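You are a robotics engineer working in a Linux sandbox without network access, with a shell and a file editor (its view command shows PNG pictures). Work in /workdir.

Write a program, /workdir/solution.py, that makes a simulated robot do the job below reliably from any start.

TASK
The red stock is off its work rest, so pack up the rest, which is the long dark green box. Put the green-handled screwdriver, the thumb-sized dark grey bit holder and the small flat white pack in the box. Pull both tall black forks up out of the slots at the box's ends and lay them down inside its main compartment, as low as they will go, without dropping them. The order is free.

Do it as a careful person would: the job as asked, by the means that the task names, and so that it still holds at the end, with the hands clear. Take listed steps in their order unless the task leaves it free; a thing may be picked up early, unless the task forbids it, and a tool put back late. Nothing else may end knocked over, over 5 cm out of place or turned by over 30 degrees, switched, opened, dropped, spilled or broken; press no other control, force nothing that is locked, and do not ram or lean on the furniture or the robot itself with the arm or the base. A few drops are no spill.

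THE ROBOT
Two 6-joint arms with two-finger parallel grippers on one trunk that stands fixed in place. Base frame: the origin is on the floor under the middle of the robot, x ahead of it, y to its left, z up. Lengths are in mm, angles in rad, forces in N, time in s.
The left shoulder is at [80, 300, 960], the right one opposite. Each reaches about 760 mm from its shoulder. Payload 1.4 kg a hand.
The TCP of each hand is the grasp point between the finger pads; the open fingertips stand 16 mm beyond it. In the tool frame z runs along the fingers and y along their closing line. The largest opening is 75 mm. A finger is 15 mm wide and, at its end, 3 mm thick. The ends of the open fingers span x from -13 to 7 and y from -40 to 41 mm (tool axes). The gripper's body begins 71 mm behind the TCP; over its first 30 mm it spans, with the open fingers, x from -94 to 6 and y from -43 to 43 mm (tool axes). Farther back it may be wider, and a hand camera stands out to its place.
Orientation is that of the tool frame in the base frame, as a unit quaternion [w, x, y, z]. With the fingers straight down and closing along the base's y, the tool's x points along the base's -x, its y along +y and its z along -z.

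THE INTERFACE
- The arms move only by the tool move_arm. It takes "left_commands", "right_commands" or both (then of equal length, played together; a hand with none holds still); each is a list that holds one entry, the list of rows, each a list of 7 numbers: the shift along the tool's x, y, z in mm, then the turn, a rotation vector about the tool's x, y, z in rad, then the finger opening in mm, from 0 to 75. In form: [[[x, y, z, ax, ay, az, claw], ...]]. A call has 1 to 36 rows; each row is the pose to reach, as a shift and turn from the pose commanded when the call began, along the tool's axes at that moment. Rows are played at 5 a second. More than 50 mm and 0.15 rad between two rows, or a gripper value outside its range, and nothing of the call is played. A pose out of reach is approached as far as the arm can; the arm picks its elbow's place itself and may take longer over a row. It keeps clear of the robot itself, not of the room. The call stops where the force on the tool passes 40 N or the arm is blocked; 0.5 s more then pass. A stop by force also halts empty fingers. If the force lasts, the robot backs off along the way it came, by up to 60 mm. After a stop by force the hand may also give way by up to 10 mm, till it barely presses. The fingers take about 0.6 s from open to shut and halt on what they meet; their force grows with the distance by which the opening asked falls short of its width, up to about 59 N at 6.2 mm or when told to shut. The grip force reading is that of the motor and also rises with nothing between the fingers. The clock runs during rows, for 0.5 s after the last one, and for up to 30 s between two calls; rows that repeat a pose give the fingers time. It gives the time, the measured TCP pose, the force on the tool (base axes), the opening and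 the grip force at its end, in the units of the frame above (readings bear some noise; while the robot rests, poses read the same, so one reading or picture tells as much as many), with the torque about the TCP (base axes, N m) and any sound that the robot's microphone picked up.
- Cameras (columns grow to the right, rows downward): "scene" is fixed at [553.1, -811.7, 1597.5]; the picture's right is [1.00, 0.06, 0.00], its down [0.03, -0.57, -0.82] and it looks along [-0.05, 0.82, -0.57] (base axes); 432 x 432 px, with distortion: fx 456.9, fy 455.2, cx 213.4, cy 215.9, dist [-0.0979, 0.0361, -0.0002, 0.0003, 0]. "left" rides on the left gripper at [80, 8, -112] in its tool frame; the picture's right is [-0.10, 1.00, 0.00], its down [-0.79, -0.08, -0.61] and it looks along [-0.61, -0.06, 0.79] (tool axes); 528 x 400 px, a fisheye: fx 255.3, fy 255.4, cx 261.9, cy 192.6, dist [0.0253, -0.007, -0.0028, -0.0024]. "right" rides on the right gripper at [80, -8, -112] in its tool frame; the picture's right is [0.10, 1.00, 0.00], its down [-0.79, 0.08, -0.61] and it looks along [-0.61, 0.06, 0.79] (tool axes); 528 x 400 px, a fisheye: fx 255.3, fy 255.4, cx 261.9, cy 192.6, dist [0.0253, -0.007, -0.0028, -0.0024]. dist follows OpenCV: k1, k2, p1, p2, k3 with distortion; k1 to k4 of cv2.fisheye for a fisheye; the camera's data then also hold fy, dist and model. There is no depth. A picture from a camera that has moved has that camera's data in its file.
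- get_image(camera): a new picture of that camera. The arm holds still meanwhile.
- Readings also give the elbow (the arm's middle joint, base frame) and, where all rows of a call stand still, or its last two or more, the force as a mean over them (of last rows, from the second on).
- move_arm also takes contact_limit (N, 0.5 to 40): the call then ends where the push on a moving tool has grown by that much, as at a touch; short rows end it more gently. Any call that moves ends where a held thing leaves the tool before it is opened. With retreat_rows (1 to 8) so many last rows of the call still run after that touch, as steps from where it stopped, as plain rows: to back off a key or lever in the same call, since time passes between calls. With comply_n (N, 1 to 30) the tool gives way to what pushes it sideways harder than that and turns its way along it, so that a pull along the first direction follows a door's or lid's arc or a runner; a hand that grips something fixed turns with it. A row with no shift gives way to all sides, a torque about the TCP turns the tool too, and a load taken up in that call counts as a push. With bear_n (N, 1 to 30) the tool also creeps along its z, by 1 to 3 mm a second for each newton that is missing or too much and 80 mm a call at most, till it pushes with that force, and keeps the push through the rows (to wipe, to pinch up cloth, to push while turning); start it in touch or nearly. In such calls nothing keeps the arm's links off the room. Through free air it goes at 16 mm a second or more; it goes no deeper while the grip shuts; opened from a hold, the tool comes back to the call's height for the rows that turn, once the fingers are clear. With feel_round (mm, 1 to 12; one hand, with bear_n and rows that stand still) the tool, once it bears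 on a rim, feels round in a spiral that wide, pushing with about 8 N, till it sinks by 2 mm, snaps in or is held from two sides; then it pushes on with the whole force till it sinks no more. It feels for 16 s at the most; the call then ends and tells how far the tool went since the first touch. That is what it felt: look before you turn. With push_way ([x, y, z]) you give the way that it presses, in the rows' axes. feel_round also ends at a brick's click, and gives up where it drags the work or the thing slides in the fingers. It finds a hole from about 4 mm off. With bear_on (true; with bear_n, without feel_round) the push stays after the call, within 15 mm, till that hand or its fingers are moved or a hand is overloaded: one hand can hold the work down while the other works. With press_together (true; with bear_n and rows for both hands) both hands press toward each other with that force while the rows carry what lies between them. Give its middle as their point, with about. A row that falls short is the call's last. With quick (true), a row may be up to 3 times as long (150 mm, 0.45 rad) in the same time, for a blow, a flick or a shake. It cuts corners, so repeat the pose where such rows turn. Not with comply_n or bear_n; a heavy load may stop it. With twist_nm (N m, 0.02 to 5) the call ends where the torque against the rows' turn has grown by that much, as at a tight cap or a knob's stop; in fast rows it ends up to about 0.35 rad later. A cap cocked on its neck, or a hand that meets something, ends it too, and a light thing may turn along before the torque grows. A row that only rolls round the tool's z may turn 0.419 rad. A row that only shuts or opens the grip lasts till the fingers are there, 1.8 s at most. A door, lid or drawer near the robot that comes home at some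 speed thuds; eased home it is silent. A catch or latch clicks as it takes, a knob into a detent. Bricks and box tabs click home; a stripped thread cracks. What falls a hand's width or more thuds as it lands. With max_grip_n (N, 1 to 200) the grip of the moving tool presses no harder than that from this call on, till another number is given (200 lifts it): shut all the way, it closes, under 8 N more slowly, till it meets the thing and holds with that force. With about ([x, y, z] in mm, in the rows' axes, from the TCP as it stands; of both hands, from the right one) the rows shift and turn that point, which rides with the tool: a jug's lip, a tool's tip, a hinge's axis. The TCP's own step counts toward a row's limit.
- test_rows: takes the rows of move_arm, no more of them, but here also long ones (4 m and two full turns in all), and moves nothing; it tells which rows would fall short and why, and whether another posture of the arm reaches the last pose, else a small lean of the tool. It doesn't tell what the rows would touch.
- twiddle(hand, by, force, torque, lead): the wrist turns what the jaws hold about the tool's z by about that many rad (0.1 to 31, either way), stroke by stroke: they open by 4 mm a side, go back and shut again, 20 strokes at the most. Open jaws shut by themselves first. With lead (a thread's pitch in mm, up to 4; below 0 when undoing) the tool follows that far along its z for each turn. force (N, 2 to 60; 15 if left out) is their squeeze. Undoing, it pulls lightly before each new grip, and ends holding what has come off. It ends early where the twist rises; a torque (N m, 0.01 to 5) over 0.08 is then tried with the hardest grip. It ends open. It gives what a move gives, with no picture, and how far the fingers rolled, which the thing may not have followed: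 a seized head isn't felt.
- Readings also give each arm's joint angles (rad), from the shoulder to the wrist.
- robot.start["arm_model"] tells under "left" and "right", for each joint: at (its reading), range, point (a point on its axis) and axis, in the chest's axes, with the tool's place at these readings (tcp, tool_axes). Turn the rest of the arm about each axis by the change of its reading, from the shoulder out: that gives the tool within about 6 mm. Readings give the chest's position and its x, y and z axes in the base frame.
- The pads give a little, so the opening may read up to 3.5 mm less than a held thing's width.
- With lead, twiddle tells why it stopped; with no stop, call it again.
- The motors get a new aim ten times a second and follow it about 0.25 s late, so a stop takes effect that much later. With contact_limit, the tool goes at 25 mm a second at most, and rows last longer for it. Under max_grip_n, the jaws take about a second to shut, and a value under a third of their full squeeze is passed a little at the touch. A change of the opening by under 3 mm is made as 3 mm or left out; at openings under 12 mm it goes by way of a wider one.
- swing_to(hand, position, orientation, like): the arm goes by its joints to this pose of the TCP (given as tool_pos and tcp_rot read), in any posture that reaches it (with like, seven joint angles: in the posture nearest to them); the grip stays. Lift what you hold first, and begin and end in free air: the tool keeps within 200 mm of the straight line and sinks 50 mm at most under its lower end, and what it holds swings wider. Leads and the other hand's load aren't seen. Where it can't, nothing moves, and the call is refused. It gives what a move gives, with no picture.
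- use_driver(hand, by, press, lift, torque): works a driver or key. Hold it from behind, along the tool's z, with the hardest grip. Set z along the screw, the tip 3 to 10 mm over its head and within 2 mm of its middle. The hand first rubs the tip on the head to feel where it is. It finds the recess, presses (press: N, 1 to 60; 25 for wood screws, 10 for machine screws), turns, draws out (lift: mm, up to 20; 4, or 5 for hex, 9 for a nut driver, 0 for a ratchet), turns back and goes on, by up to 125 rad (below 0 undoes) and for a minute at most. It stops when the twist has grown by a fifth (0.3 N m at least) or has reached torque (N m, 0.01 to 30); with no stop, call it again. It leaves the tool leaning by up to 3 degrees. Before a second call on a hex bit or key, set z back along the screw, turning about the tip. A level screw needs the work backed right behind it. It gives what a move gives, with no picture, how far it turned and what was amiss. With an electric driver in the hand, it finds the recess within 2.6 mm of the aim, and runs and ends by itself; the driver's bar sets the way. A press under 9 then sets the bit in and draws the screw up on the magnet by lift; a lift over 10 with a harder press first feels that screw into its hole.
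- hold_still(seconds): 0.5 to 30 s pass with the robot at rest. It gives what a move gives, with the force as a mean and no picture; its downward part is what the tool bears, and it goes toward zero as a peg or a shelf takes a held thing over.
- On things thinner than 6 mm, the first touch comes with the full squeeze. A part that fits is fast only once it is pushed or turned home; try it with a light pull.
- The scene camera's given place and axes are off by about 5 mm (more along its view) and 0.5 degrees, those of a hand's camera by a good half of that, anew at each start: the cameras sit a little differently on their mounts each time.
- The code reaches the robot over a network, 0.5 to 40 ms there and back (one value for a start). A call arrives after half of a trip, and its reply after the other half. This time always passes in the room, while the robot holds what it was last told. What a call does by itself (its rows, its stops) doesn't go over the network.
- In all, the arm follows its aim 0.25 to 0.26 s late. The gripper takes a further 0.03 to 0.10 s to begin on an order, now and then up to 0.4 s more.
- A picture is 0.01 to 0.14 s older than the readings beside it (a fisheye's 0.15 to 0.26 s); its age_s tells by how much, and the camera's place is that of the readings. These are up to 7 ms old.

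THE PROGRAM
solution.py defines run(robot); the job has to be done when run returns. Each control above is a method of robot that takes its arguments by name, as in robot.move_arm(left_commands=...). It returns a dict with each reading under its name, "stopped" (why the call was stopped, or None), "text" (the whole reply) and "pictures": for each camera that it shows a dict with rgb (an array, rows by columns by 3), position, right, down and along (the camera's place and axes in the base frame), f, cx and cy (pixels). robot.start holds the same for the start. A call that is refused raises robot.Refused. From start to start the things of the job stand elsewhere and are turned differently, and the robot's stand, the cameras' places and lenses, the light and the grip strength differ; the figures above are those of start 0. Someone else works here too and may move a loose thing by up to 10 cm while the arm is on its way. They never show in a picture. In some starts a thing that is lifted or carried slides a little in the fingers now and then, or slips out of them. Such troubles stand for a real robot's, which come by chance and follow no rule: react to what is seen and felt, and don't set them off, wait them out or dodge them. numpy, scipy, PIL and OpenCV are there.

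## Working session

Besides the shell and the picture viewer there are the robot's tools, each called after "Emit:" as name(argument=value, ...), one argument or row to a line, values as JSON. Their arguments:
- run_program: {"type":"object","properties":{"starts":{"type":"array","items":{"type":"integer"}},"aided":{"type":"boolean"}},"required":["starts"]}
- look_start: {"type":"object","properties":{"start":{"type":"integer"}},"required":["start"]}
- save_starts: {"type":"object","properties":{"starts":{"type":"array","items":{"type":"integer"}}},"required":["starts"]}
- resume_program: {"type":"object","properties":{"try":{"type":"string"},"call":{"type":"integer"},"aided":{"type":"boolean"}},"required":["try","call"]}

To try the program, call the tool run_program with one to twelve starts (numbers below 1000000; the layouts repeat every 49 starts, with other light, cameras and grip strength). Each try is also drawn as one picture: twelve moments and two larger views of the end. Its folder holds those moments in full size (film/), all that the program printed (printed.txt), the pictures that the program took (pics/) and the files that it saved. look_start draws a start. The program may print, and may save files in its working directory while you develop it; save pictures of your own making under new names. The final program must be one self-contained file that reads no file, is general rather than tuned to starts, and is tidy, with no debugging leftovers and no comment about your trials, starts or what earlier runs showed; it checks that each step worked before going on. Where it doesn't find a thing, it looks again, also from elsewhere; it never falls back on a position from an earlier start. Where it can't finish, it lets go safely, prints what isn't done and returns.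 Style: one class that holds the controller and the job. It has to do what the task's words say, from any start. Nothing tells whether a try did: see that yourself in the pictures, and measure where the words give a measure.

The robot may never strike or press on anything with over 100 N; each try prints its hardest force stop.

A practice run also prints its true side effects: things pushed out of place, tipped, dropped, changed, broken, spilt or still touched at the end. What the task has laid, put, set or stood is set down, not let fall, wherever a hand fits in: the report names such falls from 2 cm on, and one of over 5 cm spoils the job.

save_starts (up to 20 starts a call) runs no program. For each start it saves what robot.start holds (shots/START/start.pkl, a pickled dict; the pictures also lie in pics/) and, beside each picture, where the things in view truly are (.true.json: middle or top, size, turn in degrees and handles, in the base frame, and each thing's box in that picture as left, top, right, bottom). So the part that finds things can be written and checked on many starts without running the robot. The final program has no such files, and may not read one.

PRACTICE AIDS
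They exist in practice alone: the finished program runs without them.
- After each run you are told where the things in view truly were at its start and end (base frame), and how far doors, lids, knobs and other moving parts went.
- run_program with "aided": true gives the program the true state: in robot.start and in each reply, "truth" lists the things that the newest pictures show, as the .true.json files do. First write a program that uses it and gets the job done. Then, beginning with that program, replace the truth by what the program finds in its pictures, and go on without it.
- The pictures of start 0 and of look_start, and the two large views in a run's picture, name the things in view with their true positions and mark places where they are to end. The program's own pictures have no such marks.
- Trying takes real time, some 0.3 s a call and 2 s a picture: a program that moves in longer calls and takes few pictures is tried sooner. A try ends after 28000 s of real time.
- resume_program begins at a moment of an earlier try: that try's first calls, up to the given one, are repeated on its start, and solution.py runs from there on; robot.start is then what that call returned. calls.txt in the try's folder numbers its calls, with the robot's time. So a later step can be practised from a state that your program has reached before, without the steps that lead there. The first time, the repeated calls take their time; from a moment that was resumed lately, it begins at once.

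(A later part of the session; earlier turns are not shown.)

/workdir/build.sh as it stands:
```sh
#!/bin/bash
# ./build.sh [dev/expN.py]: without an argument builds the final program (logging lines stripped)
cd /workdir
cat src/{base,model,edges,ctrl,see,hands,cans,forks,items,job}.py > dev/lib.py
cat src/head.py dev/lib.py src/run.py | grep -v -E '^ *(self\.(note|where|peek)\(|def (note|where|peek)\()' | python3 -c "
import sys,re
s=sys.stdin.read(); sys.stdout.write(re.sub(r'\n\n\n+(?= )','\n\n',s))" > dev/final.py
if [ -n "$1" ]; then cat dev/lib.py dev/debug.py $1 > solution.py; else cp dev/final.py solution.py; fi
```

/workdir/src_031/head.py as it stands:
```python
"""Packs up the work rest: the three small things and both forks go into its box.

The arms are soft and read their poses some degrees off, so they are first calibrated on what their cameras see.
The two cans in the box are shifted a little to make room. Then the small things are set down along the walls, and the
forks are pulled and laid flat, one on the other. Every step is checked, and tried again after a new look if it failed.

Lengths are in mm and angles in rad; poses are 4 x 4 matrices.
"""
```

```bash
cd /workdir && cat src/items.py src/job.py src/run.py src/see.py
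```

```text
    # The small things

    def plan_item(self, hand, name, pose, room, place=None):
        """Chooses a place on the box's floor where the hand gets low enough, unless a place is given, and the grasp,
        unless the thing is held already."""
        points, swollen = SHAPES[name]['outer'], ndimage.maximum_filter(self.ground, 5)
        attitude = shift(*-pose[:3, 3]) @ pose
        lowest = FLOOR - apply(attitude, points)[:, 2].min()
        upright, grasp = abs(pose[2, 2]) > 0.7, self.held.get(hand, (name, None))[1]
        level = np.arctan2(*pose[1::-1, 0 if upright else 2])
        stride = np.pi / 2 if name == 'pack' else 1e-3 if upright else np.pi

        def poses(X):
            heading, pitch, lean, along, depth, x, y, yaw, tilt_x, tilt_y, fall = X.T
            yaw = yaw * np.sign(heading)
            heading = level + stride * np.floor(heading / stride)
            tool = turn('z', heading) @ turn('x', lean * (stride == np.pi)) @ turn('y', -pitch) @ DOWN
            held = shift(z=along) @ inv(attitude) @ tool @ shift(3, 0, -depth)
            held = held if grasp is None else grasp + 0 * held
            rest = turn('x', tilt_x) @ turn('y', tilt_y) @ turn('z', yaw - heading) @ attitude
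            rest[:, :3, 3] = np.c_[x, y, FLOOR + fall - apply(rest, points)[..., 2].min(1)]
            return held, rest if place is None else place + 0 * rest, np.ptp(held[:, :3, 1] @ points.T, axis=1)

        def score(X):
            held, rest, width = poses(X)
            value = fitness(*self.room(hand, self.box @ rest @ held, width + 14, skip=['strip', name]))
            if grasp is None:
                value += fitness(*self.room(hand, pose @ held, width + 26, skip=['strip', name]))
                value -= 0.1 * abs(X[:, 3]) + 0.5 * X[:, 4]
            spots = apply(rest, points)
            under = swollen[cells(spots)]
            value -= 2 * np.maximum(under - spots[..., 2], 0).max(1) + 40 * (under > 30).mean(1)
            if place is None and name == 'screwdriver':
                # Short of the far wall it has to roll there, so the lower finger should make a ramp for it.
                short = np.maximum(70 - spots[:, points[:, 2] < 50, 0].min(1), 0)
                value -= short * (0.3 + 2.5 * np.maximum(0.4 - (rest @ held)[:, ::2, 1].prod(1), 0))
            tipped = abs(np.arcsin(0.999 * rest[:, 2, 2]) - np.arcsin(0.999 * attitude[2, 2]))
            return value - (rest[:, 2, 3] - lowest) - 20 * tipped

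        low, high = np.array([(-2 * np.pi, 2 * np.pi), (-1.1, 1.1), (-0.5, 0.5), ITEMS[name], (0, 7), *room,
                              (-0.3, 2.6), (-0.8, 0.8), (-0.8, 0.8), (1, 28)]).T
        X, value = search(score, low, high, 320, 50)
        held, rest, width = (each[0] for each in poses(X[None]))
        self.note('item', name, hand, value, X * [57.3, 57.3, 57.3, 1, 1, 1, 1, 57.3, 57.3, 57.3, 1])
        return {'hand': hand, 'rest': rest, 'grasp': held, 'width': width, 'value': value}

    def choose_item_plan(self, name, pose):
        """The first good plan over the rooms and hands, or else the best one."""
        holder, plans = self.holder(name), []
        for room in ROOMS[name]:
            between_y = pose[1, 3] + 2 * (self.box[1, 3] + np.mean(room[1]))
            for hand in [holder] if holder else sorted(SIDE, key=lambda hand: -SIDE[hand] * between_y):
                plans.append(self.plan_item(hand, name, pose, room))
                if plans[-1]['value'] > -19:
                    return plans[-1]
            if max(plan['value'] for plan in plans) > -30:
                break
        return max(plans, key=lambda plan: plan['value'])

    def relay_spot(self, name):
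        """A thing's pose when it is moved along the bench, unturned, to a free spot that both arms reach."""
        pose = self.lying[name]
        x = self.site[0, 3] - 215
        places = [shift(x - pose[0, 3], y - pose[1, 3], 1) @ pose for y in (-40, 0, -80, 40, -120, 80)]
        others = [block for thing, block in self.blocks.items() if thing in ITEMS and thing != name]
        return max(places, key=lambda T: min([70] + [block_distance(*block, T[:3, 3]) for block in others]))

    def move_item(self, name, plan):
        hand = plan['hand']
        if plan['value'] < -110:
            raise RuntimeError('no hand can carry it there')
        if not self.holder(name):
            self.park(OTHER[hand])
            self.take(hand, name, self.lying[name], plan['grasp'], plan['width'] + 26,
                      lambda views: self.refind(name, self.lying[name], views[0]))
            del self.blocks[name]
            self.withdraw(hand)
        self.lower(hand, self.box @ plan['rest'] @ plan['grasp'], 14)
        self.release(hand, plan['width'] + 14)
        self.follow(hand, self.pose(hand) @ shift(z=[-12]))

    def pack_item(self, name):
        if name not in self.lying:
            self.find_items(name)
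        pose, spot = self.lying[name], self.relay_spot(name)
        plan = self.choose_item_plan(name, pose)
        if (plan['value'] < -35 and not self.holder(name) and abs(pose[1, 3]) > 125
                and self.choose_item_plan(name, spot)['value'] > plan['value'] + 10):
            hand = 'left' if pose[1, 3] > 0 else 'right'
            self.move_item(name, self.plan_item(hand, name, pose, ANYWHERE, inv(self.box) @ spot))
            self.blocks[name] = bounds(name, spot)
            self.withdraw(hand)
            self.find_items(name)
            plan = self.choose_item_plan(name, self.lying[name])
        self.move_item(name, plan)
        self.packed[name] = plan['rest']
        self.map_box()
        self.withdraw(plan['hand'])

    # The job

    def survey(self):
        """Finds the box, calibrates the arms and finds what is kept in the box."""
        self.find_box()
        self.blocks = {'strip': (self.box @ shift(-220), np.array([85, 400, 55])),
                       'left end': (self.box @ shift(0, 700), np.array([300, 350, 100])),
                       'right end': (self.box @ shift(0, -750), np.array([300, 350, 100]))}
        for hand in SIDE:
            self.grip(hand, 75)
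            self.play(hand, [shift(-15, 0, max(BENCH + 110 - self.pose(hand)[2, 3], 0)) @ self.pose(hand)])
        self.park('right')
        views = self.calibrate()
        self.site = self.box
        self.find_cans([view for view, eye in zip(views, inv(self.box) @ self.eyes(views)) if eye[0, 3] > -340])
        self.kept = dict(self.packed)

    def recover(self):
        """Gets both hands into free air after a step has failed, and forgets where loose things were seen."""
        for hand in sorted(SIDE, key=lambda hand: hand in self.held):
            name = self.held.get(hand, [None])[0]
            self.blocks.pop(name, None)
            if name in CANS:
                self.release(hand, 75)
            if self.room(hand, self.pose(hand), self.width(hand), self.load(hand))[0] < 15:
                self.withdraw(hand, 2)
            if hand not in self.held:
                self.park(hand)
                self.grip(hand, 75)
        self.lying = {name: pose for name, pose in self.lying.items() if self.holder(name)}

    def find_fallen(self, name):
        """Looks whether what has slipped out of the fingers is back in its slot, or has come to lie in the box."""
        pose, reach = self.fallen[name], (100, 100, np.pi)
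        guesses = [pose] if rounded(*pose[:2, 3], 133, 292, 50) < 0 else []
        if name in FORKS:
            if self.in_slot(name):
                return
            del self.standing[name]
            guesses = [rests[costs.argmin()] for rests, costs in (self.resting_places(name, way) for way in (1, -1))]
            reach = 40, 60, 0.3
        for guess in guesses:
            self.packed[name] = guess
            if self.look_after(name, reach):
                return
            del self.packed[name]
            self.map_box()

    def pack(self, name):
        if name in self.fallen:
            self.find_fallen(name)
        if name not in self.packed:
            (self.pack_item if name in ITEMS else self.pack_fork)(name)
            if not self.look_after(name, REACH[name]):
                print(f'{name}: it was set down in the box, but does not show there')
            elif apply(self.packed[name], SHAPES[name]['outer'])[:, 2].max() > RIM:
                print(f'{name}: it is in the box, but not all below the rim')

    def attempt(self, what, step, tries):
        for k in range(tries):
            try:
                if k:
                    self.recover()
                step()
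                return True
            except (RuntimeError, self.robot.Refused, ValueError, cv2.error) as trouble:
                print(f'{what}: {trouble}')
        return False

    def run(self):
        names = [*ITEMS, *FORKS]
        if self.attempt('survey', self.survey, 3):
            self.attempt('making room', self.make_room, 6)
            for name in names:
                if not self.attempt(name, lambda: self.pack(name), 6) and self.holder(name):
                    if not self.attempt(name, lambda: self.set_aside(name), 3):
                        break
            for hand in SIDE:
                self.attempt(f'{hand} arm', lambda: self.park(hand), 3)
        left_out = [name for name in names if name not in self.packed]
        print('Not packed: ' + ', '.join(left_out) if left_out else 'All is packed.')


def run(robot):
    Packer(robot).run()

    # Seeing

    def look(self, camera):
        """A new picture with all that is needed to measure in it."""
        if camera in SIDE:
            self.call('hold_still', seconds=0.7)
        view = dict(self.call('get_image', camera=camera)['pictures'][camera], camera=camera, q=np.zeros(6))
        view['mount'] = shift(*view['position'])
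        view['mount'][:3, :3] = Rotation.from_matrix(np.c_[view['right'], view['down'], view['along']]).as_matrix()
        if camera in SIDE:
            view['q'] = self.reading(camera)
            view['mount'] = inv(fk(SIDE[camera], view['q'])) @ view['mount']
        return shaded(dict(view, mask=self.unhidden(view)))

    def eyes(self, views, error=None, play=0.0):
        """The true poses of the cameras that took the pictures."""
        errors = np.array([(error or self.error)[view['camera']] for view in views])
        side, q = np.array([SIDE.get(view['camera'], 0) for view in views]), np.array([view['q'] for view in views])
        tools = np.where(side[:, None, None], fk(side, q + sag(q) + errors[:, :6] + play), np.eye(4))
        return tools @ np.array([view['mount'] for view in views]) @ from_twist(errors[:, 6:])

    def unhidden(self, view):
        """The part of a picture that lies within the lens's circle and shows no part of the robot."""
        mask = np.zeros(view['rgb'].shape[:2], np.uint8)
        cv2.circle(mask, (int(view['cx']), int(view['cy'])), 288, 1, -1)
        to_eye = inv(self.eyes([view])[0])
        for hand in SIDE:
            for part in hand_parts(self.width(hand)):
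                hide(view, mask, apply(to_eye @ self.pose(hand), part))
            for middle, radius in zip(apply(to_eye, self.balls(hand, self.joints(hand))), BALLS[:, 4]):
                if middle[2] > 2 * radius:
                    size = 1.2 * view['f'] * radius / norm(middle)
                    cv2.circle(mask, project(view, middle).astype(int).tolist(), int(size), 0, -1)
        return cv2.erode(mask, np.ones((11, 11)), borderValue=0)

    def fit(self, views, pose, edges, freedom, reaches=(6, 3, 2), matches=None, slop=1):
        """A thing's pose refined on its edges, and the share of them that show.

        With rays matched between the pictures, the errors of arms and cameras are fitted as well."""
        known = np.concatenate(list(self.error.values()))
        spread = np.concatenate([np.array(freedom) + 1e-6, np.tile(slop * PLAY, len(views)), *CAMERAS.values()])
        spread = spread[:None if matches else -len(known)]

        def unpack(x):
            error = dict(zip(CAMERAS, (x[-len(known):] if matches else known).reshape(-1, 12)))
            return pose @ from_twist(x[:6]), self.eyes(views, error, x[6:6 + 6 * len(views)].reshape(-1, 6)), error

        def residuals(x):
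            T, eyes, _ = unpack(x)
            misses = [0.5 * edge_miss((inv(eyes) @ T)[owners], *found)] if len(owners) else []
            return 255 * np.concatenate(misses + ([ray_miss(eyes[matches[0]], matches[1])] if matches else [[]]))

        x, owners, expected = np.zeros(len(spread)), [], 1
        if matches:
            x = least_squares(residuals, x, spread, (16, 8, 4, 2, 1))
        for reach in reaches:
            T, eyes, _ = unpack(x)
            seen = [find_edges(view, inv(eye) @ T, edges, reach) for view, eye in zip(views, eyes)]
            owners = np.repeat(np.arange(len(views)), [len(rays) for _, rays, _ in seen])
            found = [np.concatenate([each[k] for each in seen]) for k in (0, 1)]
            expected = sum(each[2] for each in seen)
            if len(owners) < 10:
                return pose, 0.0
            x = least_squares(residuals, x, spread, (reach / 3, reach / 4))
        T, _, self.error = unpack(x)
        return T, (abs(residuals(x)[:len(owners)]) < 0.6).sum() / expected

    def hunt(self, views, seeds, edges, reach, spans=(1.5, 4), size=240):
        """The pose whose outline stands out best, within `reach` (x, y and turn) of one of the seeds."""
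        seeds, to_eyes = np.reshape(seeds, (-1, 4, 4)), inv(self.eyes(views))

        def poses(X):
            return seeds[X[..., 0].astype(int)] @ shift(X[..., 1], X[..., 2]) @ turn('z', X[..., 3])

        def score(X):
            return sum(contrast(view, T @ poses(X), edges, spans) for view, T in zip(views, to_eyes))

        return poses(search(score, [0, *np.negative(reach)], [len(seeds) - 0.01, *reach], size)[0])

    def locate(self, views, seeds, edges, reach, size, leading=None):
        """Hunts for a thing on a level top in the leading pictures, and fits it to all, either way round."""
        pose = self.hunt(views[:leading], seeds, edges[::2], reach, size=size)
        reach = 0.2 * np.ptp(edges[:, 0, 0]), 6, 0.2
        ends = [self.hunt(views[:leading], pose @ turn('z', yaw), edges, reach, size=80) for yaw in (0, np.pi)]
        fits = [self.fit(views, T, edges, (3, 3, 1, 0, 0, 0.1), (8, 4, 2), slop=4) for T in ends]
        return max(fits, key=lambda fit: fit[1])

    def clearest(self, views, spot):
        """The pictures, beginning with the one that shows most round a spot and from closest by."""
        def merit(view):
            ring = apply(inv(self.eyes([view])[0]) @ spot, lathe([(20, 20), (20, 50)])).reshape(-1, 3)
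            return sample(view['mask'], project(view, ring)).mean() ** 3 / norm(ring[0])

        return sorted(views, key=merit, reverse=True)

    def rest_edges(self):
        forks = np.concatenate([BOX_EDGES[:0]] + [moved(T, SHAPES[name]['edges']) for name, T in self.standing.items()])
        return np.r_[BOX_EDGES, forks[forks[:, 0, 2] > RIM + 5]]

    def find_box(self):
        """Finds the box roughly, anywhere on the bench ahead, from the scene camera."""
        views, edges = [self.look('scene')], self.rest_edges()
        self.box = self.hunt(views, shift(620, range(-300, 301, 100), BENCH), edges[::4], (200, 70, 0.4), (3, 8), 1000)
        self.box = self.hunt(views, self.box, edges[::2], (60, 60, 0.2), size=600)
        self.box, share = self.fit(views, self.box, edges, (10, 10, 0, 0, 0, 0.03), (4, 2))
        self.note('box', share, to_twist(self.box))
        if share < 0.2:
            raise RuntimeError('the box is not to be seen')

    def check_box(self, views, within=6.0):
        """Makes sure that the box is where it was; if it is not, finds it again."""
        edges = self.rest_edges()
        box, share = self.fit(views, self.box, edges, (5, 5, 0, 0, 0, 0.01))
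        self.note('check box', share, to_twist(inv(self.box) @ box))
        if share < 0.3:
            other = self.hunt(views, self.box, edges[::3], (120, 120, 0.5), (2, 6), 600)
            other, better = self.fit(views, other, edges, (5, 5, 0, 0, 0, 0.02))
            box = other if better > share + 0.1 else box
        if norm(apply(box - self.box, [[0, -250, 0], [0, 250, 0]])).max() > within:
            self.box = box
            raise RuntimeError('the box has moved')

    def vantage(self, hand, eye, target, room=35.0):
        """Brings a hand's camera close to `eye`, with `target` in the clear; both are in the box frame."""
        def score(q):
            T = fk(SIDE[hand], q)
            camera = inv(self.box) @ T @ shift(80, 0, -112)
            aim = unit(apply(inv(camera), [target])[:, 0]) @ unit(np.array([-0.25, 0, 1]))
            clear, slack = self.room(hand, T, 75.0)
            return (-norm(camera[:, :3, 3] - eye) - 900 * (1 - aim)
                    + 10 * np.minimum(clear - room, 0) + 30 * np.minimum(slack - 6, 0))

        q, _ = search(score, *(np.array([[-50, -30, 35, -80, 15, -112], [70, 80, 150, 80, 165, 112]]) * DEG))
        self.go(hand, fk(SIDE[hand], q), room)
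        return self.look(hand)

    def calibrate(self):
        """Shows each hand's camera the room in unlike postures and fits the errors of arms and cameras."""
        views, points, pairs, rays = [], [], [], []

        def add(view):
            views.append(view)
            points.append(features(view))
            for i, other in enumerate(points[:-1]):
                rays.extend(match(other, points[-1]))
                pairs.extend([(i, len(points) - 1)] * (len(rays) - len(pairs)))

        def fit(views, reaches):
            return self.fit(views, self.box, self.rest_edges(), (20, 20, 2, 0, 0, 0.05), reaches,
                            (np.array(pairs), np.array(rays)))

        for hand, side in SIDE.items():
            for posture in POSTURES:
                self.go(hand, fk(side, posture), 45)
                add(self.look(hand))
            fit(views, ())
            self.box = self.hunt(views, self.box, self.rest_edges()[::3], (50, 50, 0.05))
            for y in (20, 130):
                add(self.vantage(hand, (-180, side * y, 290), (0, side * (100 - 2 * y), 20), 45))
            self.park(hand)
        self.box, share = fit(views, (8, 5, 3, 2))
        self.note('cal', share, to_twist(self.box), {k: np.r_[e[:6] / DEG, e[6:9]] for k, e in self.error.items()})
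        if share < 0.25:
            raise RuntimeError('the hands do not see the box well')
        scene, edges = self.look('scene'), self.rest_edges()
        seen = self.hunt([scene], self.box, edges[::2], (50, 50, 0.06))
        seen, _ = self.fit([scene], seen, edges, (10, 10, 6, 0.01, 0.01, 0.03), (4, 3, 2))
        self.error['scene'][6:] = to_twist(inv(scene['mount']) @ self.box @ inv(seen) @ self.eyes([scene])[0])
        return views

    def find_cans(self, views):
        """Finds the cans in the box, the clearer one first, and hides it from the search for the other."""
        views = [dict(view, mask=view['mask'].copy()) for view in views]
        missing, seeds = set(CANS), self.box @ shift(0, range(-160, 161, 80), FLOOR)
        while missing:
            found = {}
            for name in missing:
                lying, edges = SHAPES[name]['lies'][0]
                pose, share = self.locate(views, seeds, edges, (80, 55, np.pi), 600)
                found[name] = share, pose @ lying
            name = max(found, key=lambda name: found[name][0])
            share, pose = found[name]
            if share < 0.15:
                break
            missing.remove(name)
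            self.packed[name] = inv(self.box) @ pose
            for view, eye in zip(views, self.eyes(views)):
                hide(view, view['mask'], apply(inv(eye) @ pose, 1.15 * SHAPES[name]['outer']))
        self.note('cans', {k: (T[:3, 3], np.arctan2(T[1, 2], T[0, 2]) / DEG) for k, T in self.packed.items()})
        self.map_box()

    def spots(self, views, dark, height):
        """Places on the strip, best first, where the pictures agree on something small, dark or pale, at a height."""
        points, total, count = apply(inv(self.box) @ self.site, np.insert(STRIP, 2, height, -1)), 0, 0.5
        for view, eye in zip(views, inv(self.box) @ self.eyes(views)):
            size = int(45 * view['f'] / eye[2, 3])
            blobs = cv2.morphologyEx(cv2.GaussianBlur(view['grey'], (0, 0), 0.8),
                                     cv2.MORPH_BLACKHAT if dark else cv2.MORPH_TOPHAT, np.ones((size, size)))
            local = apply(inv(eye), points)
            pixels = project(view, local)
            seen = sample(view['mask'], pixels) * (local[..., 2] > 0)
            for level, margin in ((height, -12), (RIM, 4)):
                x, y, _ = np.moveaxis(points + (eye[:3, 3] - points) * (level - height) / (eye[2, 3] - height), -1, 0)
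                seen *= rounded(x, y, 134, 293, 50) > margin
            total, count = total + seen * np.tanh(sample(blobs, pixels) / (100 if dark else 40)), count + seen
        score = ndimage.gaussian_filter(total / count, 1.5)
        peaks = (score == ndimage.maximum_filter(score, 13)) & (score > 0.15)
        peaks[:, [0, -1]] = False
        return self.site @ shift(*STRIP[peaks][np.argsort(-score[peaks])].T)

    def find_item(self, name, views):
        """A small thing's pose on the strip, however it lies, or None."""
        views, found = [shaded(view, green=4 * (name == 'screwdriver')) for view in views], [(0.4, None)]
        others = [block for thing, block in self.blocks.items() if thing in ITEMS]
        for k, (attitude, edges) in enumerate(SHAPES[name]['lies']):
            spots = self.spots(views, name != 'pack', attitude[2, 3] * (2 if name == 'pack' else 1))
            reach = 0.5 * np.ptp(edges[:, 0, 0]) + 4
            for spot in [T for T in spots if all(block_distance(*block, T[:3, 3]) > 8 for block in others)][:4]:
                pose, share = self.locate(self.clearest(views, spot), spot @ turn('z', np.arange(8) * np.pi / 4), edges,
                                          (reach, 16, 0.45), 320, 1)
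                self.note('candidate', name, round(share, 2), (inv(self.box) @ spot)[:2, 3], to_twist(inv(self.box) @ pose) * [1, 1, 1, 57.3, 57.3, 57.3], attitude[:3, 2])
                if (inv(self.site) @ pose)[0, 3] > STRIP[..., 0].min() + 10:
                    found.append((share - 0.1 * (k > 0), pose @ attitude))
        return max(found, key=lambda each: each[0])[1]

    def find_items(self, wanted):
        """Looks along the strip, from other places each time, for the small things not yet packed."""
        self.sweeps += 1
        views = []
        for y in np.arange(-290, 200, 140) + (0, 50, -50, 25)[self.sweeps % 4]:
            eye, target = apply(inv(self.box) @ self.site, [(-280, y, 270), (-220, y, 0)])
            hand = 'left' if self.site[1, 3] + y > 0 else 'right'
            self.park(OTHER[hand])
            views.append(self.vantage(hand, eye, target))
        self.park(hand)
        views.append(self.look('scene'))
        for name in ITEMS:
            self.lying.pop(name, None)
            self.blocks.pop(name, None)
        for name in ITEMS:
            pose = None if name in self.packed else self.find_item(name, views)
            if pose is not None:
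                self.lying[name], self.blocks[name] = pose, bounds(name, pose)
        if wanted not in self.lying:
            raise RuntimeError('it is not to be seen on the bench')

    def refind(self, name, pose, view):
        """Where a small thing or a can shows from close by; it may seem a little off in any direction."""
        attitude, edges = max(SHAPES[name]['lies'], key=lambda lie: lie[0][2, :3] @ pose[2, :3])
        views, before = [shaded(view, green=4 * (name == 'screwdriver'))], pose @ inv(attitude)
        if silhouette(views[0], inv(self.eyes(views)[0]) @ before, edges)[2].sum() < 10:
            return pose  # the hand itself hides it
        spin = 0.1 * (name == 'pack' or attitude[2, 2] < 0.5)
        length, side = (6, 16) if name in CANS else (8, 8)
        pose = self.hunt(views, before, edges, (length, side, spin), size=8 * side)
        pose, share = self.fit(views, pose, edges, (3, 3, 1, 0, 0, spin), (4, 2))
        self.note('refind', name, share, to_twist(inv(before) @ pose) * [1, 1, 1, 57.3, 57.3, 57.3])
        if share < 0.25:
            raise RuntimeError('it is no longer where it was')
        sight = unit(pose[:3, 3] - self.eyes(views)[0, :3, 3])
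        return shift(*sight * (sight @ (before - pose)[:3, 3])) @ pose @ attitude

    def look_after(self, name, reach):
        """Looks how a thing has come to lie in the box, within reach of where it should be. Tells whether it shows."""
        pose, shape, loose, views = self.packed[name], SHAPES[name], name in FORKS, []
        lies, middle = shape.get('green', shape['lies']), apply(pose, [[0, 0, FORK_MIDDLE * loose]])[0]
        hand = min(SIDE, key=lambda hand: norm((inv(self.box) @ self.pose(hand))[:3, 3] - middle))
        level = FLOOR + FORK_THICK * (loose and all(fork in self.packed for fork in FORKS))
        seed = self.box @ shift(*pose[:2, 3], level) @ turn('z', np.arctan2(pose[1, 2], pose[0, 2]))

        def found(k):
            attitude, edges = lies[k]
            seen = self.hunt(views, seed @ shift(*-attitude[:2, 3]), edges[::2], reach, size=720 // len(lies))
            seen = self.hunt(views, seen, edges, (8, 6, 0.3), size=80)
            seen, share = self.fit(views, seen, edges, (3, 3, 3 * loose, 0.02 * loose, 0.05 * loose, 0.1), (4, 2))
            return share - 0.05 * (k > 0), inv(self.box) @ seen @ attitude

        share, seen = 0, pose
        for y in (20, 110):
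            view = self.vantage(hand, (-120, middle[1] + SIDE[hand] * y, 260 + 30 * loose), middle)
            views.append(shaded(view, 0, 6) if 'green' in shape else view)
            share, seen = max((share, seen), *map(found, range(len(lies))), key=lambda each: each[0])
            self.note('look after', name, share, bounds(name, seen)[0][:3, 3], seen[:3, 2])
            self.where(name.replace('screw', '').replace(' fork', ' rest').replace('oil can', 'oil spray'))
            if share > 0.4:
                break
        shows = share > (0.15 if name in ITEMS else 0.22)
        if shows and (share > 0.4 or not loose):
            self.packed[name] = seen
        self.map_box()
        return shows
```

```bash
cd /workdir && cat dev/exp6.py dev/debug.py | head -120; ./build.sh dev/exp6.py && python3 -c "import ast;ast.parse(open('solution.py').read())" && for n in 567342 331571 862668 865305 819656 98029; do echo $n $((n%49)); done
```

```text
RESUME, SKIP = [], 0


def run(robot):
    p = Debug(robot)
    try:
        if robot.start['time'] > 1:
            p.restore(SKIP)
            p.survey = lambda: None
        p.run()
    except Exception:
        print(traceback.format_exc()[-700:])
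    builtins.print('tops', [(p.truth(n) or {}).get('foot_top_z') for n in ('wide rest', 'narrow rest')], '%.0f s real' % (time.time() - p.clock))
    p.dump()


import builtins, copy, pickle, time, traceback
LOG = open('debug.txt', 'w') if __name__ != 'mock' else None


def dprint(*a):
    builtins.print(*a, file=LOG, flush=True)


def print(*a):
    builtins.print(*a)
    if LOG: dprint('!!', *a)


np.set_printoptions(precision=1, suppress=True, linewidth=200)


class Debug(Packer):
    def __init__(self, robot):
        self.log = [('start', {}, robot.start, None)]
        self.clock = time.time()
        self.notes = {}
        super().__init__(robot)

    def call(self, name, **arguments):
        reply = super().call(name, **arguments)
        self.log.append((name, arguments, reply, dict(last={a: b for a, b in self.state.items() if a not in ('pictures', 'truth')},
                        error={h: e.copy() for h, e in self.error.items()}, box=self.box.copy(), blocks=dict(self.blocks), own=self.own())))
        head = '%3d %4.0fs' % (len(self.log) - 1, time.time() - self.clock)
        if name == 'move_arm':
            h = 'left' if 'left_commands' in arguments else 'right'
            odd = [l for l in reply['text'].split('\n') if not l.startswith(('time', 'left_', 'right_', 'chest', 'left joints', 'right joints'))]
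            dprint(head, h[0], 'n', len(arguments[h + '_commands'][0]), 'at', (inv(self.box) @ self.pose(h))[:3, 3], 'q', np.round(self.joints(h) / DEG), 'F', reply[h + '_wrist_force'],
                  'w', reply[h + '_grip_width'], reply[h + '_grip_force'], reply['stopped'] or '', odd or '')
        else:
            dprint(head, name, arguments)
        return reply

    def own(self):
        return copy.deepcopy({k: v for k, v in self.__dict__.items() if k not in ('robot', 'state', 'log', 'clock', 'notes', 'field', 'ground')})

    def restore(self, skip=0):
        """takes over the own state of the logged run that has these very readings, from `skip` pictures later"""
        import glob, os
        for f in sorted(glob.glob('/workdir/runs/*/calls.txt'), reverse=True):
            folder = os.path.dirname(f)
            if not any(k in folder for k in RESUME): continue
            x = pickle.load(open(folder + '/log.pkl', 'rb'))
            for i, (n, _, r, _) in enumerate(x):
                if n != 'get_image' and abs(r.get('time', -9) - self.state['time']) < 0.3 and all(
                        np.allclose(r[h + '_joint angles'], self.state[h + '_joint angles'], atol=0.01) for h in SIDE):
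                    self.log = x[:i + 1]
                    self.__dict__.update(x[min(i + 1 + skip, len(x) - 1)][3]['own'])
                    self.lag = x[min(i + 1, len(x) - 1)][3]['own']['lag']
                    self.map_box()
                    builtins.print('restored', folder, i)
                    return
        raise RuntimeError('no log found')

    def peek(self, hand, *names):
        if hand: self.look(hand)
        self.look('scene')
        self.where(*names)

    def where(self, *names):
        truth = next((r['truth'] for _, _, r, _ in self.log[::-1] if r.get('truth')), None)
        if not truth: return
        box = np.array(self.truth('range box')['centre']) * [1, 1, 0] + [0, 0, 900]
        for t in truth:
            if any(n in t['name'] for n in names):
                dprint('   = %-20s' % t['name'], np.array(t['centre']) - (box if 'box' not in t['name'] else 0), {k: t[k] for k in ('yaw', 'tilt', 'foot_top_z', 'now') if k in t})

    def note(self, name, *values):
        self.notes.setdefault(name, []).append((len(self.log) - 1,) + values)
        if name != 'candidate' or values[1] > 0.35: dprint('   #', name, *values)

    def truth(self, name):
        for _, _, reply, _ in self.log[::-1]:
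            for t in reply.get('truth') or []:
                if name in t['name']:
                    return t

    def dump(self):
        pickle.dump(self.log, open('log.pkl', 'wb'))
        pickle.dump(self.notes, open('notes.pkl', 'wb'))
567342 20
331571 37
862668 23
865305 14
819656 33
98029 29
```

Emit:
run_program(
  starts=[567342,331571,862668,865305],
  aided=true,
)

```text
start 567342: the program ran to its end; ended at 953 s after 485 calls; force stops 0; side effects: none; picture: runs/032_start567342/film.png
truly, at the start (base frame, mm): green hex driver middle [421.0, 286.0, 911.0], turned -90.0 degrees; green range box middle [680.0, 110.0, 957.0], turned -90.0 degrees; grey bit holder middle [456.0, 87.0, 926.0], turned 155.0 degrees; white patch pack middle [497.0, -26.0, 925.0], turned -66.0 degrees; narrow rest fork middle [678.0, -150.0, 1065.0], turned -90.0 degrees; wide rest fork middle [678.0, 363.0, 1059.0], turned -90.0 degrees; yellow rag middle [490.0, 565.0, 946.0], its own corners [[479.0, 496.0, 933.0], [476.0, 615.0, 902.0], [509.0, 614.0, 901.0], [538.0, 538.0, 972.0]], 42% lying open; bore solvent bottle middle [500.0, 550.0, 940.0], turned -90.0 degrees; top tool unit drawer middle [612.0, 515.0, 779.0], slid to 0.0 (shut 0.0, open 475.0); job card middle [672.0, 680.0, 900.0], its own corners [[631.0, 741.0, 900.0], [637.0, 615.0, 900.0], [713.0, 619.0, 900.0], [707.0, 745.0, 900.0]], 100% lying open; right counter cupboard door middle [414.0, -382.0, 511.0], turned to 0.0 degrees (shut 0.0, open 108.0); steel parts tray middle [700.0, -370.0, 909.0], turned -94.0 degrees; second tool unit drawer middle [612.0, 515.0, 635.0], slid to 0.0 (shut 0.0, open 475.0)
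truly, at the end (base frame, mm): green hex driver middle [775.0, -14.0, 923.0], turned 1.0 degrees; green range box middle [680.0, 110.0, 957.0], turned -90.0 degrees; grey bit holder middle [618.0, 254.0, 938.0], turned 104.0 degrees; white patch pack middle [619.0, 188.0, 937.0], turned -90.0 degrees; narrow rest fork middle [721.0, -7.0, 949.0], turned 138.0 degrees; wide rest fork middle [708.0, -4.0, 924.0], turned -54.0 degrees; yellow rag middle [490.0, 565.0, 946.0], its own corners [[479.0, 496.0, 933.0], [476.0, 615.0, 902.0], [509.0, 614.0, 901.0], [538.0, 538.0, 972.0]], 42% lying open; bore solvent bottle middle [500.0, 550.0, 940.0], turned -90.0 degrees
truly, parts that move: top tool unit drawer slides from 0 (shut) to 475 (open) mm: 0 at the start, 0 to 0 on the way, 0 at the end; right counter cupboard door turns from 0 (shut) to 108 (open) degrees: 0 at the start, 0 to 0 on the way, 0 at the end; second tool unit drawer slides from 0 (shut) to 475 (open) mm: 0 at the start, 0 to 0 on the way, 0 at the end; oil spray button slides from 0 (shut) to 3 (open) mm: -0 at the start, -0 to -0 on the way, -0 at the end; left counter cupboard door turns from 0 (shut) to 108 (open) degrees: 0 at the start, 0 to 0 on the way, 0 at the end
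All is packed.
tops [[912.0, 937.0], [937.0, 962.0]] 1072 s real

start 331571: the program ran to its end; ended at 1147 s after 580 calls; force stops 0; side effects: none; picture: runs/032_start331571/film.png
truly, at the start (base frame, mm): green hex driver middle [421.0, 186.0, 911.0], turned -90.0 degrees; green range box middle [680.0, 10.0, 957.0], turned -90.0 degrees; grey bit holder middle [477.0, 121.0, 926.0], turned 105.0 degrees; white patch pack middle [444.0, -33.0, 925.0], turned -37.0 degrees; narrow rest fork middle [678.0, -250.0, 1065.0], turned -90.0 degrees; wide rest fork middle [678.0, 263.0, 1059.0], turned -90.0 degrees; bore solvent bottle middle [500.0, 450.0, 940.0], turned -90.0 degrees; yellow rag middle [490.0, 465.0, 946.0], its own corners [[479.0, 396.0, 933.0], [476.0, 515.0, 902.0], [509.0, 514.0, 901.0], [538.0, 438.0, 972.0]], 42% lying open; top tool unit drawer middle [612.0, 415.0, 779.0], slid to 0.0 (shut 0.0, open 475.0); second tool unit drawer middle [612.0, 415.0, 635.0], slid to 0.0 (shut 0.0, open 475.0); gun oil spray can middle [684.0, 126.0, 942.0], turned -3.0 degrees; steel parts tray middle [700.0, -470.0, 909.0], turned -94.0 degrees; right counter cupboard door middle [414.0, -482.0, 511.0], turned to 0.0 degrees (shut 0.0, open 108.0); left counter cupboard door middle [414.0, -86.0, 511.0], turned to 0.0 degrees (shut 0.0, open 108.0)
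truly, at the end (base frame, mm): green hex driver middle [775.0, -71.0, 923.0], turned -173.0 degrees; green range box middle [684.0, 10.0, 957.0], turned -89.0 degrees; grey bit holder middle [624.0, 158.0, 938.0], turned -174.0 degrees; white patch pack middle [624.0, 117.0, 937.0], turned -1.0 degrees; narrow rest fork middle [721.0, -106.0, 949.0], turned 157.0 degrees; wide rest fork middle [705.0, -104.0, 924.0], turned 147.0 degrees; yellow rag middle [490.0, 465.0, 946.0], its own corners [[479.0, 396.0, 933.0], [476.0, 515.0, 902.0], [509.0, 514.0, 901.0], [538.0, 438.0, 972.0]], 42% lying open; bore solvent bottle middle [500.0, 450.0, 940.0], turned -90.0 degrees
truly, parts that move: top tool unit drawer slides from 0 (shut) to 475 (open) mm: 0 at the start, 0 to 0 on the way, 0 at the end; second tool unit drawer slides from 0 (shut) to 475 (open) mm: 0 at the start, 0 to 0 on the way, 0 at the end; right counter cupboard door turns from 0 (shut) to 108 (open) degrees: 0 at the start, 0 to 0 on the way, 0 at the end; left counter cupboard door turns from 0 (shut) to 108 (open) degrees: 0 at the start, 0 to 0 on the way, 0 at the end; oil spray button slides from 0 (shut) to 3 (open) mm: -0 at the start, -0 to -0 on the way, -0 at the end; ink pad lid turns from 0 (shut) to 150 (open) degrees: 150 at the start, 150 to 150 on the way, 150 at the end
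All is packed.
tops [[912.0, 937.0], [937.0, 962.0]] 1276 s real

start 862668: the program ran to its end; ended at 1030 s after 528 calls; force stops 0; side effects: none; picture: runs/032_start862668/film.png
truly, at the start (base frame, mm): green hex driver middle [421.0, 86.0, 911.0], turned -90.0 degrees; green range box middle [680.0, -90.0, 957.0], turned -90.0 degrees; grey bit holder middle [401.0, -87.0, 926.0], turned -20.0 degrees; white patch pack middle [404.0, -250.0, 925.0], turned 46.0 degrees; narrow rest fork middle [678.0, -350.0, 1065.0], turned -90.0 degrees; wide rest fork middle [678.0, 163.0, 1059.0], turned -90.0 degrees; yellow rag middle [490.0, 365.0, 946.0], its own corners [[479.0, 296.0, 933.0], [476.0, 415.0, 902.0], [509.0, 414.0, 901.0], [538.0, 338.0, 972.0]], 42% lying open; bore solvent bottle middle [500.0, 350.0, 940.0], turned -90.0 degrees; top tool unit drawer middle [612.0, 315.0, 779.0], slid to 0.0 (shut 0.0, open 475.0); second tool unit drawer middle [612.0, 315.0, 635.0], slid to 0.0 (shut 0.0, open 475.0); job card middle [672.0, 480.0, 900.0], its own corners [[631.0, 541.0, 900.0], [637.0, 415.0, 900.0], [713.0, 419.0, 900.0], [707.0, 545.0, 900.0]], 100% lying open; left counter cupboard door middle [414.0, -186.0, 511.0], turned to 0.0 degrees (shut 0.0, open 108.0); right counter cupboard door middle [414.0, -582.0, 511.0], turned to 0.0 degrees (shut 0.0, open 108.0)
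truly, at the end (base frame, mm): green hex driver middle [774.0, -196.0, 923.0], turned 179.0 degrees; green range box middle [680.0, -90.0, 957.0], turned -90.0 degrees; grey bit holder middle [627.0, 59.0, 938.0], turned 50.0 degrees; white patch pack middle [625.0, -14.0, 937.0], turned 97.0 degrees; narrow rest fork middle [720.0, -203.0, 949.0], turned -100.0 degrees; wide rest fork middle [703.0, -206.0, 924.0], turned 64.0 degrees; yellow rag middle [490.0, 365.0, 946.0], its own corners [[479.0, 296.0, 933.0], [476.0, 415.0, 902.0], [509.0, 414.0, 901.0], [538.0, 338.0, 972.0]], 42% lying open; bore solvent bottle middle [500.0, 350.0, 940.0], turned -90.0 degrees
truly, parts that move: top tool unit drawer slides from 0 (shut) to 475 (open) mm: 0 at the start, 0 to 0 on the way, 0 at the end; second tool unit drawer slides from 0 (shut) to 475 (open) mm: 0 at the start, 0 to 0 on the way, 0 at the end; left counter cupboard door turns from 0 (shut) to 108 (open) degrees: 0 at the start, 0 to 0 on the way, 0 at the end; right counter cupboard door turns from 0 (shut) to 108 (open) degrees: 0 at the start, 0 to 0 on the way, 0 at the end; oil spray button slides from 0 (shut) to 3 (open) mm: -0 at the start, -0 to -0 on the way, -0 at the end
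making room: it is no longer where it was
All is packed.
tops [[912.0, 937.0], [937.0, 962.0]] 1184 s real

start 865305: the program ran to its end; ended at 953 s after 479 calls; force stops 0; side effects: none; picture: runs/032_start865305/film.png
truly, at the start (base frame, mm): green hex driver middle [421.0, 286.0, 911.0], turned -90.0 degrees; green range box middle [680.0, 110.0, 957.0], turned -90.0 degrees; grey bit holder middle [479.0, -9.0, 926.0], turned 80.0 degrees; white patch pack middle [493.0, -143.0, 925.0], turned 45.0 degrees; narrow rest fork middle [678.0, -150.0, 1065.0], turned -90.0 degrees; wide rest fork middle [678.0, 363.0, 1059.0], turned -90.0 degrees; yellow rag middle [490.0, 565.0, 946.0], its own corners [[479.0, 496.0, 933.0], [476.0, 615.0, 902.0], [509.0, 614.0, 901.0], [538.0, 538.0, 972.0]], 42% lying open; bore solvent bottle middle [500.0, 550.0, 940.0], turned -90.0 degrees; top tool unit drawer middle [612.0, 515.0, 779.0], slid to 0.0 (shut 0.0, open 475.0); job card middle [672.0, 680.0, 900.0], its own corners [[631.0, 741.0, 900.0], [637.0, 615.0, 900.0], [713.0, 619.0, 900.0], [707.0, 745.0, 900.0]], 100% lying open; right counter cupboard door middle [414.0, -382.0, 511.0], turned to 0.0 degrees (shut 0.0, open 108.0); steel parts tray middle [700.0, -370.0, 909.0], turned -94.0 degrees; second tool unit drawer middle [612.0, 515.0, 635.0], slid to 0.0 (shut 0.0, open 475.0)
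truly, at the end (base frame, mm): green hex driver middle [773.0, 64.0, 923.0], turned 11.0 degrees; green range box middle [680.0, 110.0, 957.0], turned -90.0 degrees; grey bit holder middle [623.0, 255.0, 938.0], turned 164.0 degrees; white patch pack middle [624.0, 204.0, 937.0], turned 89.0 degrees; narrow rest fork middle [733.0, 1.0, 949.0], turned 165.0 degrees; wide rest fork middle [703.0, -5.0, 924.0], turned -34.0 degrees; yellow rag middle [490.0, 565.0, 946.0], its own corners [[479.0, 496.0, 933.0], [476.0, 615.0, 902.0], [509.0, 614.0, 901.0], [538.0, 538.0, 972.0]], 42% lying open; bore solvent bottle middle [500.0, 550.0, 940.0], turned -90.0 degrees
truly, parts that move: top tool unit drawer slides from 0 (shut) to 475 (open) mm: 0 at the start, 0 to 0 on the way, 0 at the end; right counter cupboard door turns from 0 (shut) to 108 (open) degrees: 0 at the start, 0 to 0 on the way, 0 at the end; second tool unit drawer slides from 0 (shut) to 475 (open) mm: 0 at the start, 0 to 0 on the way, 0 at the end; oil spray button slides from 0 (shut) to 3 (open) mm: -0 at the start, -0 to -0 on the way, -0 at the end; left counter cupboard door turns from 0 (shut) to 108 (open) degrees: 0 at the start, 0 to 0 on the way, 0 at the end
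All is packed.
tops [[912.0, 937.0], [937.0, 962.0]] 1093 s real
```

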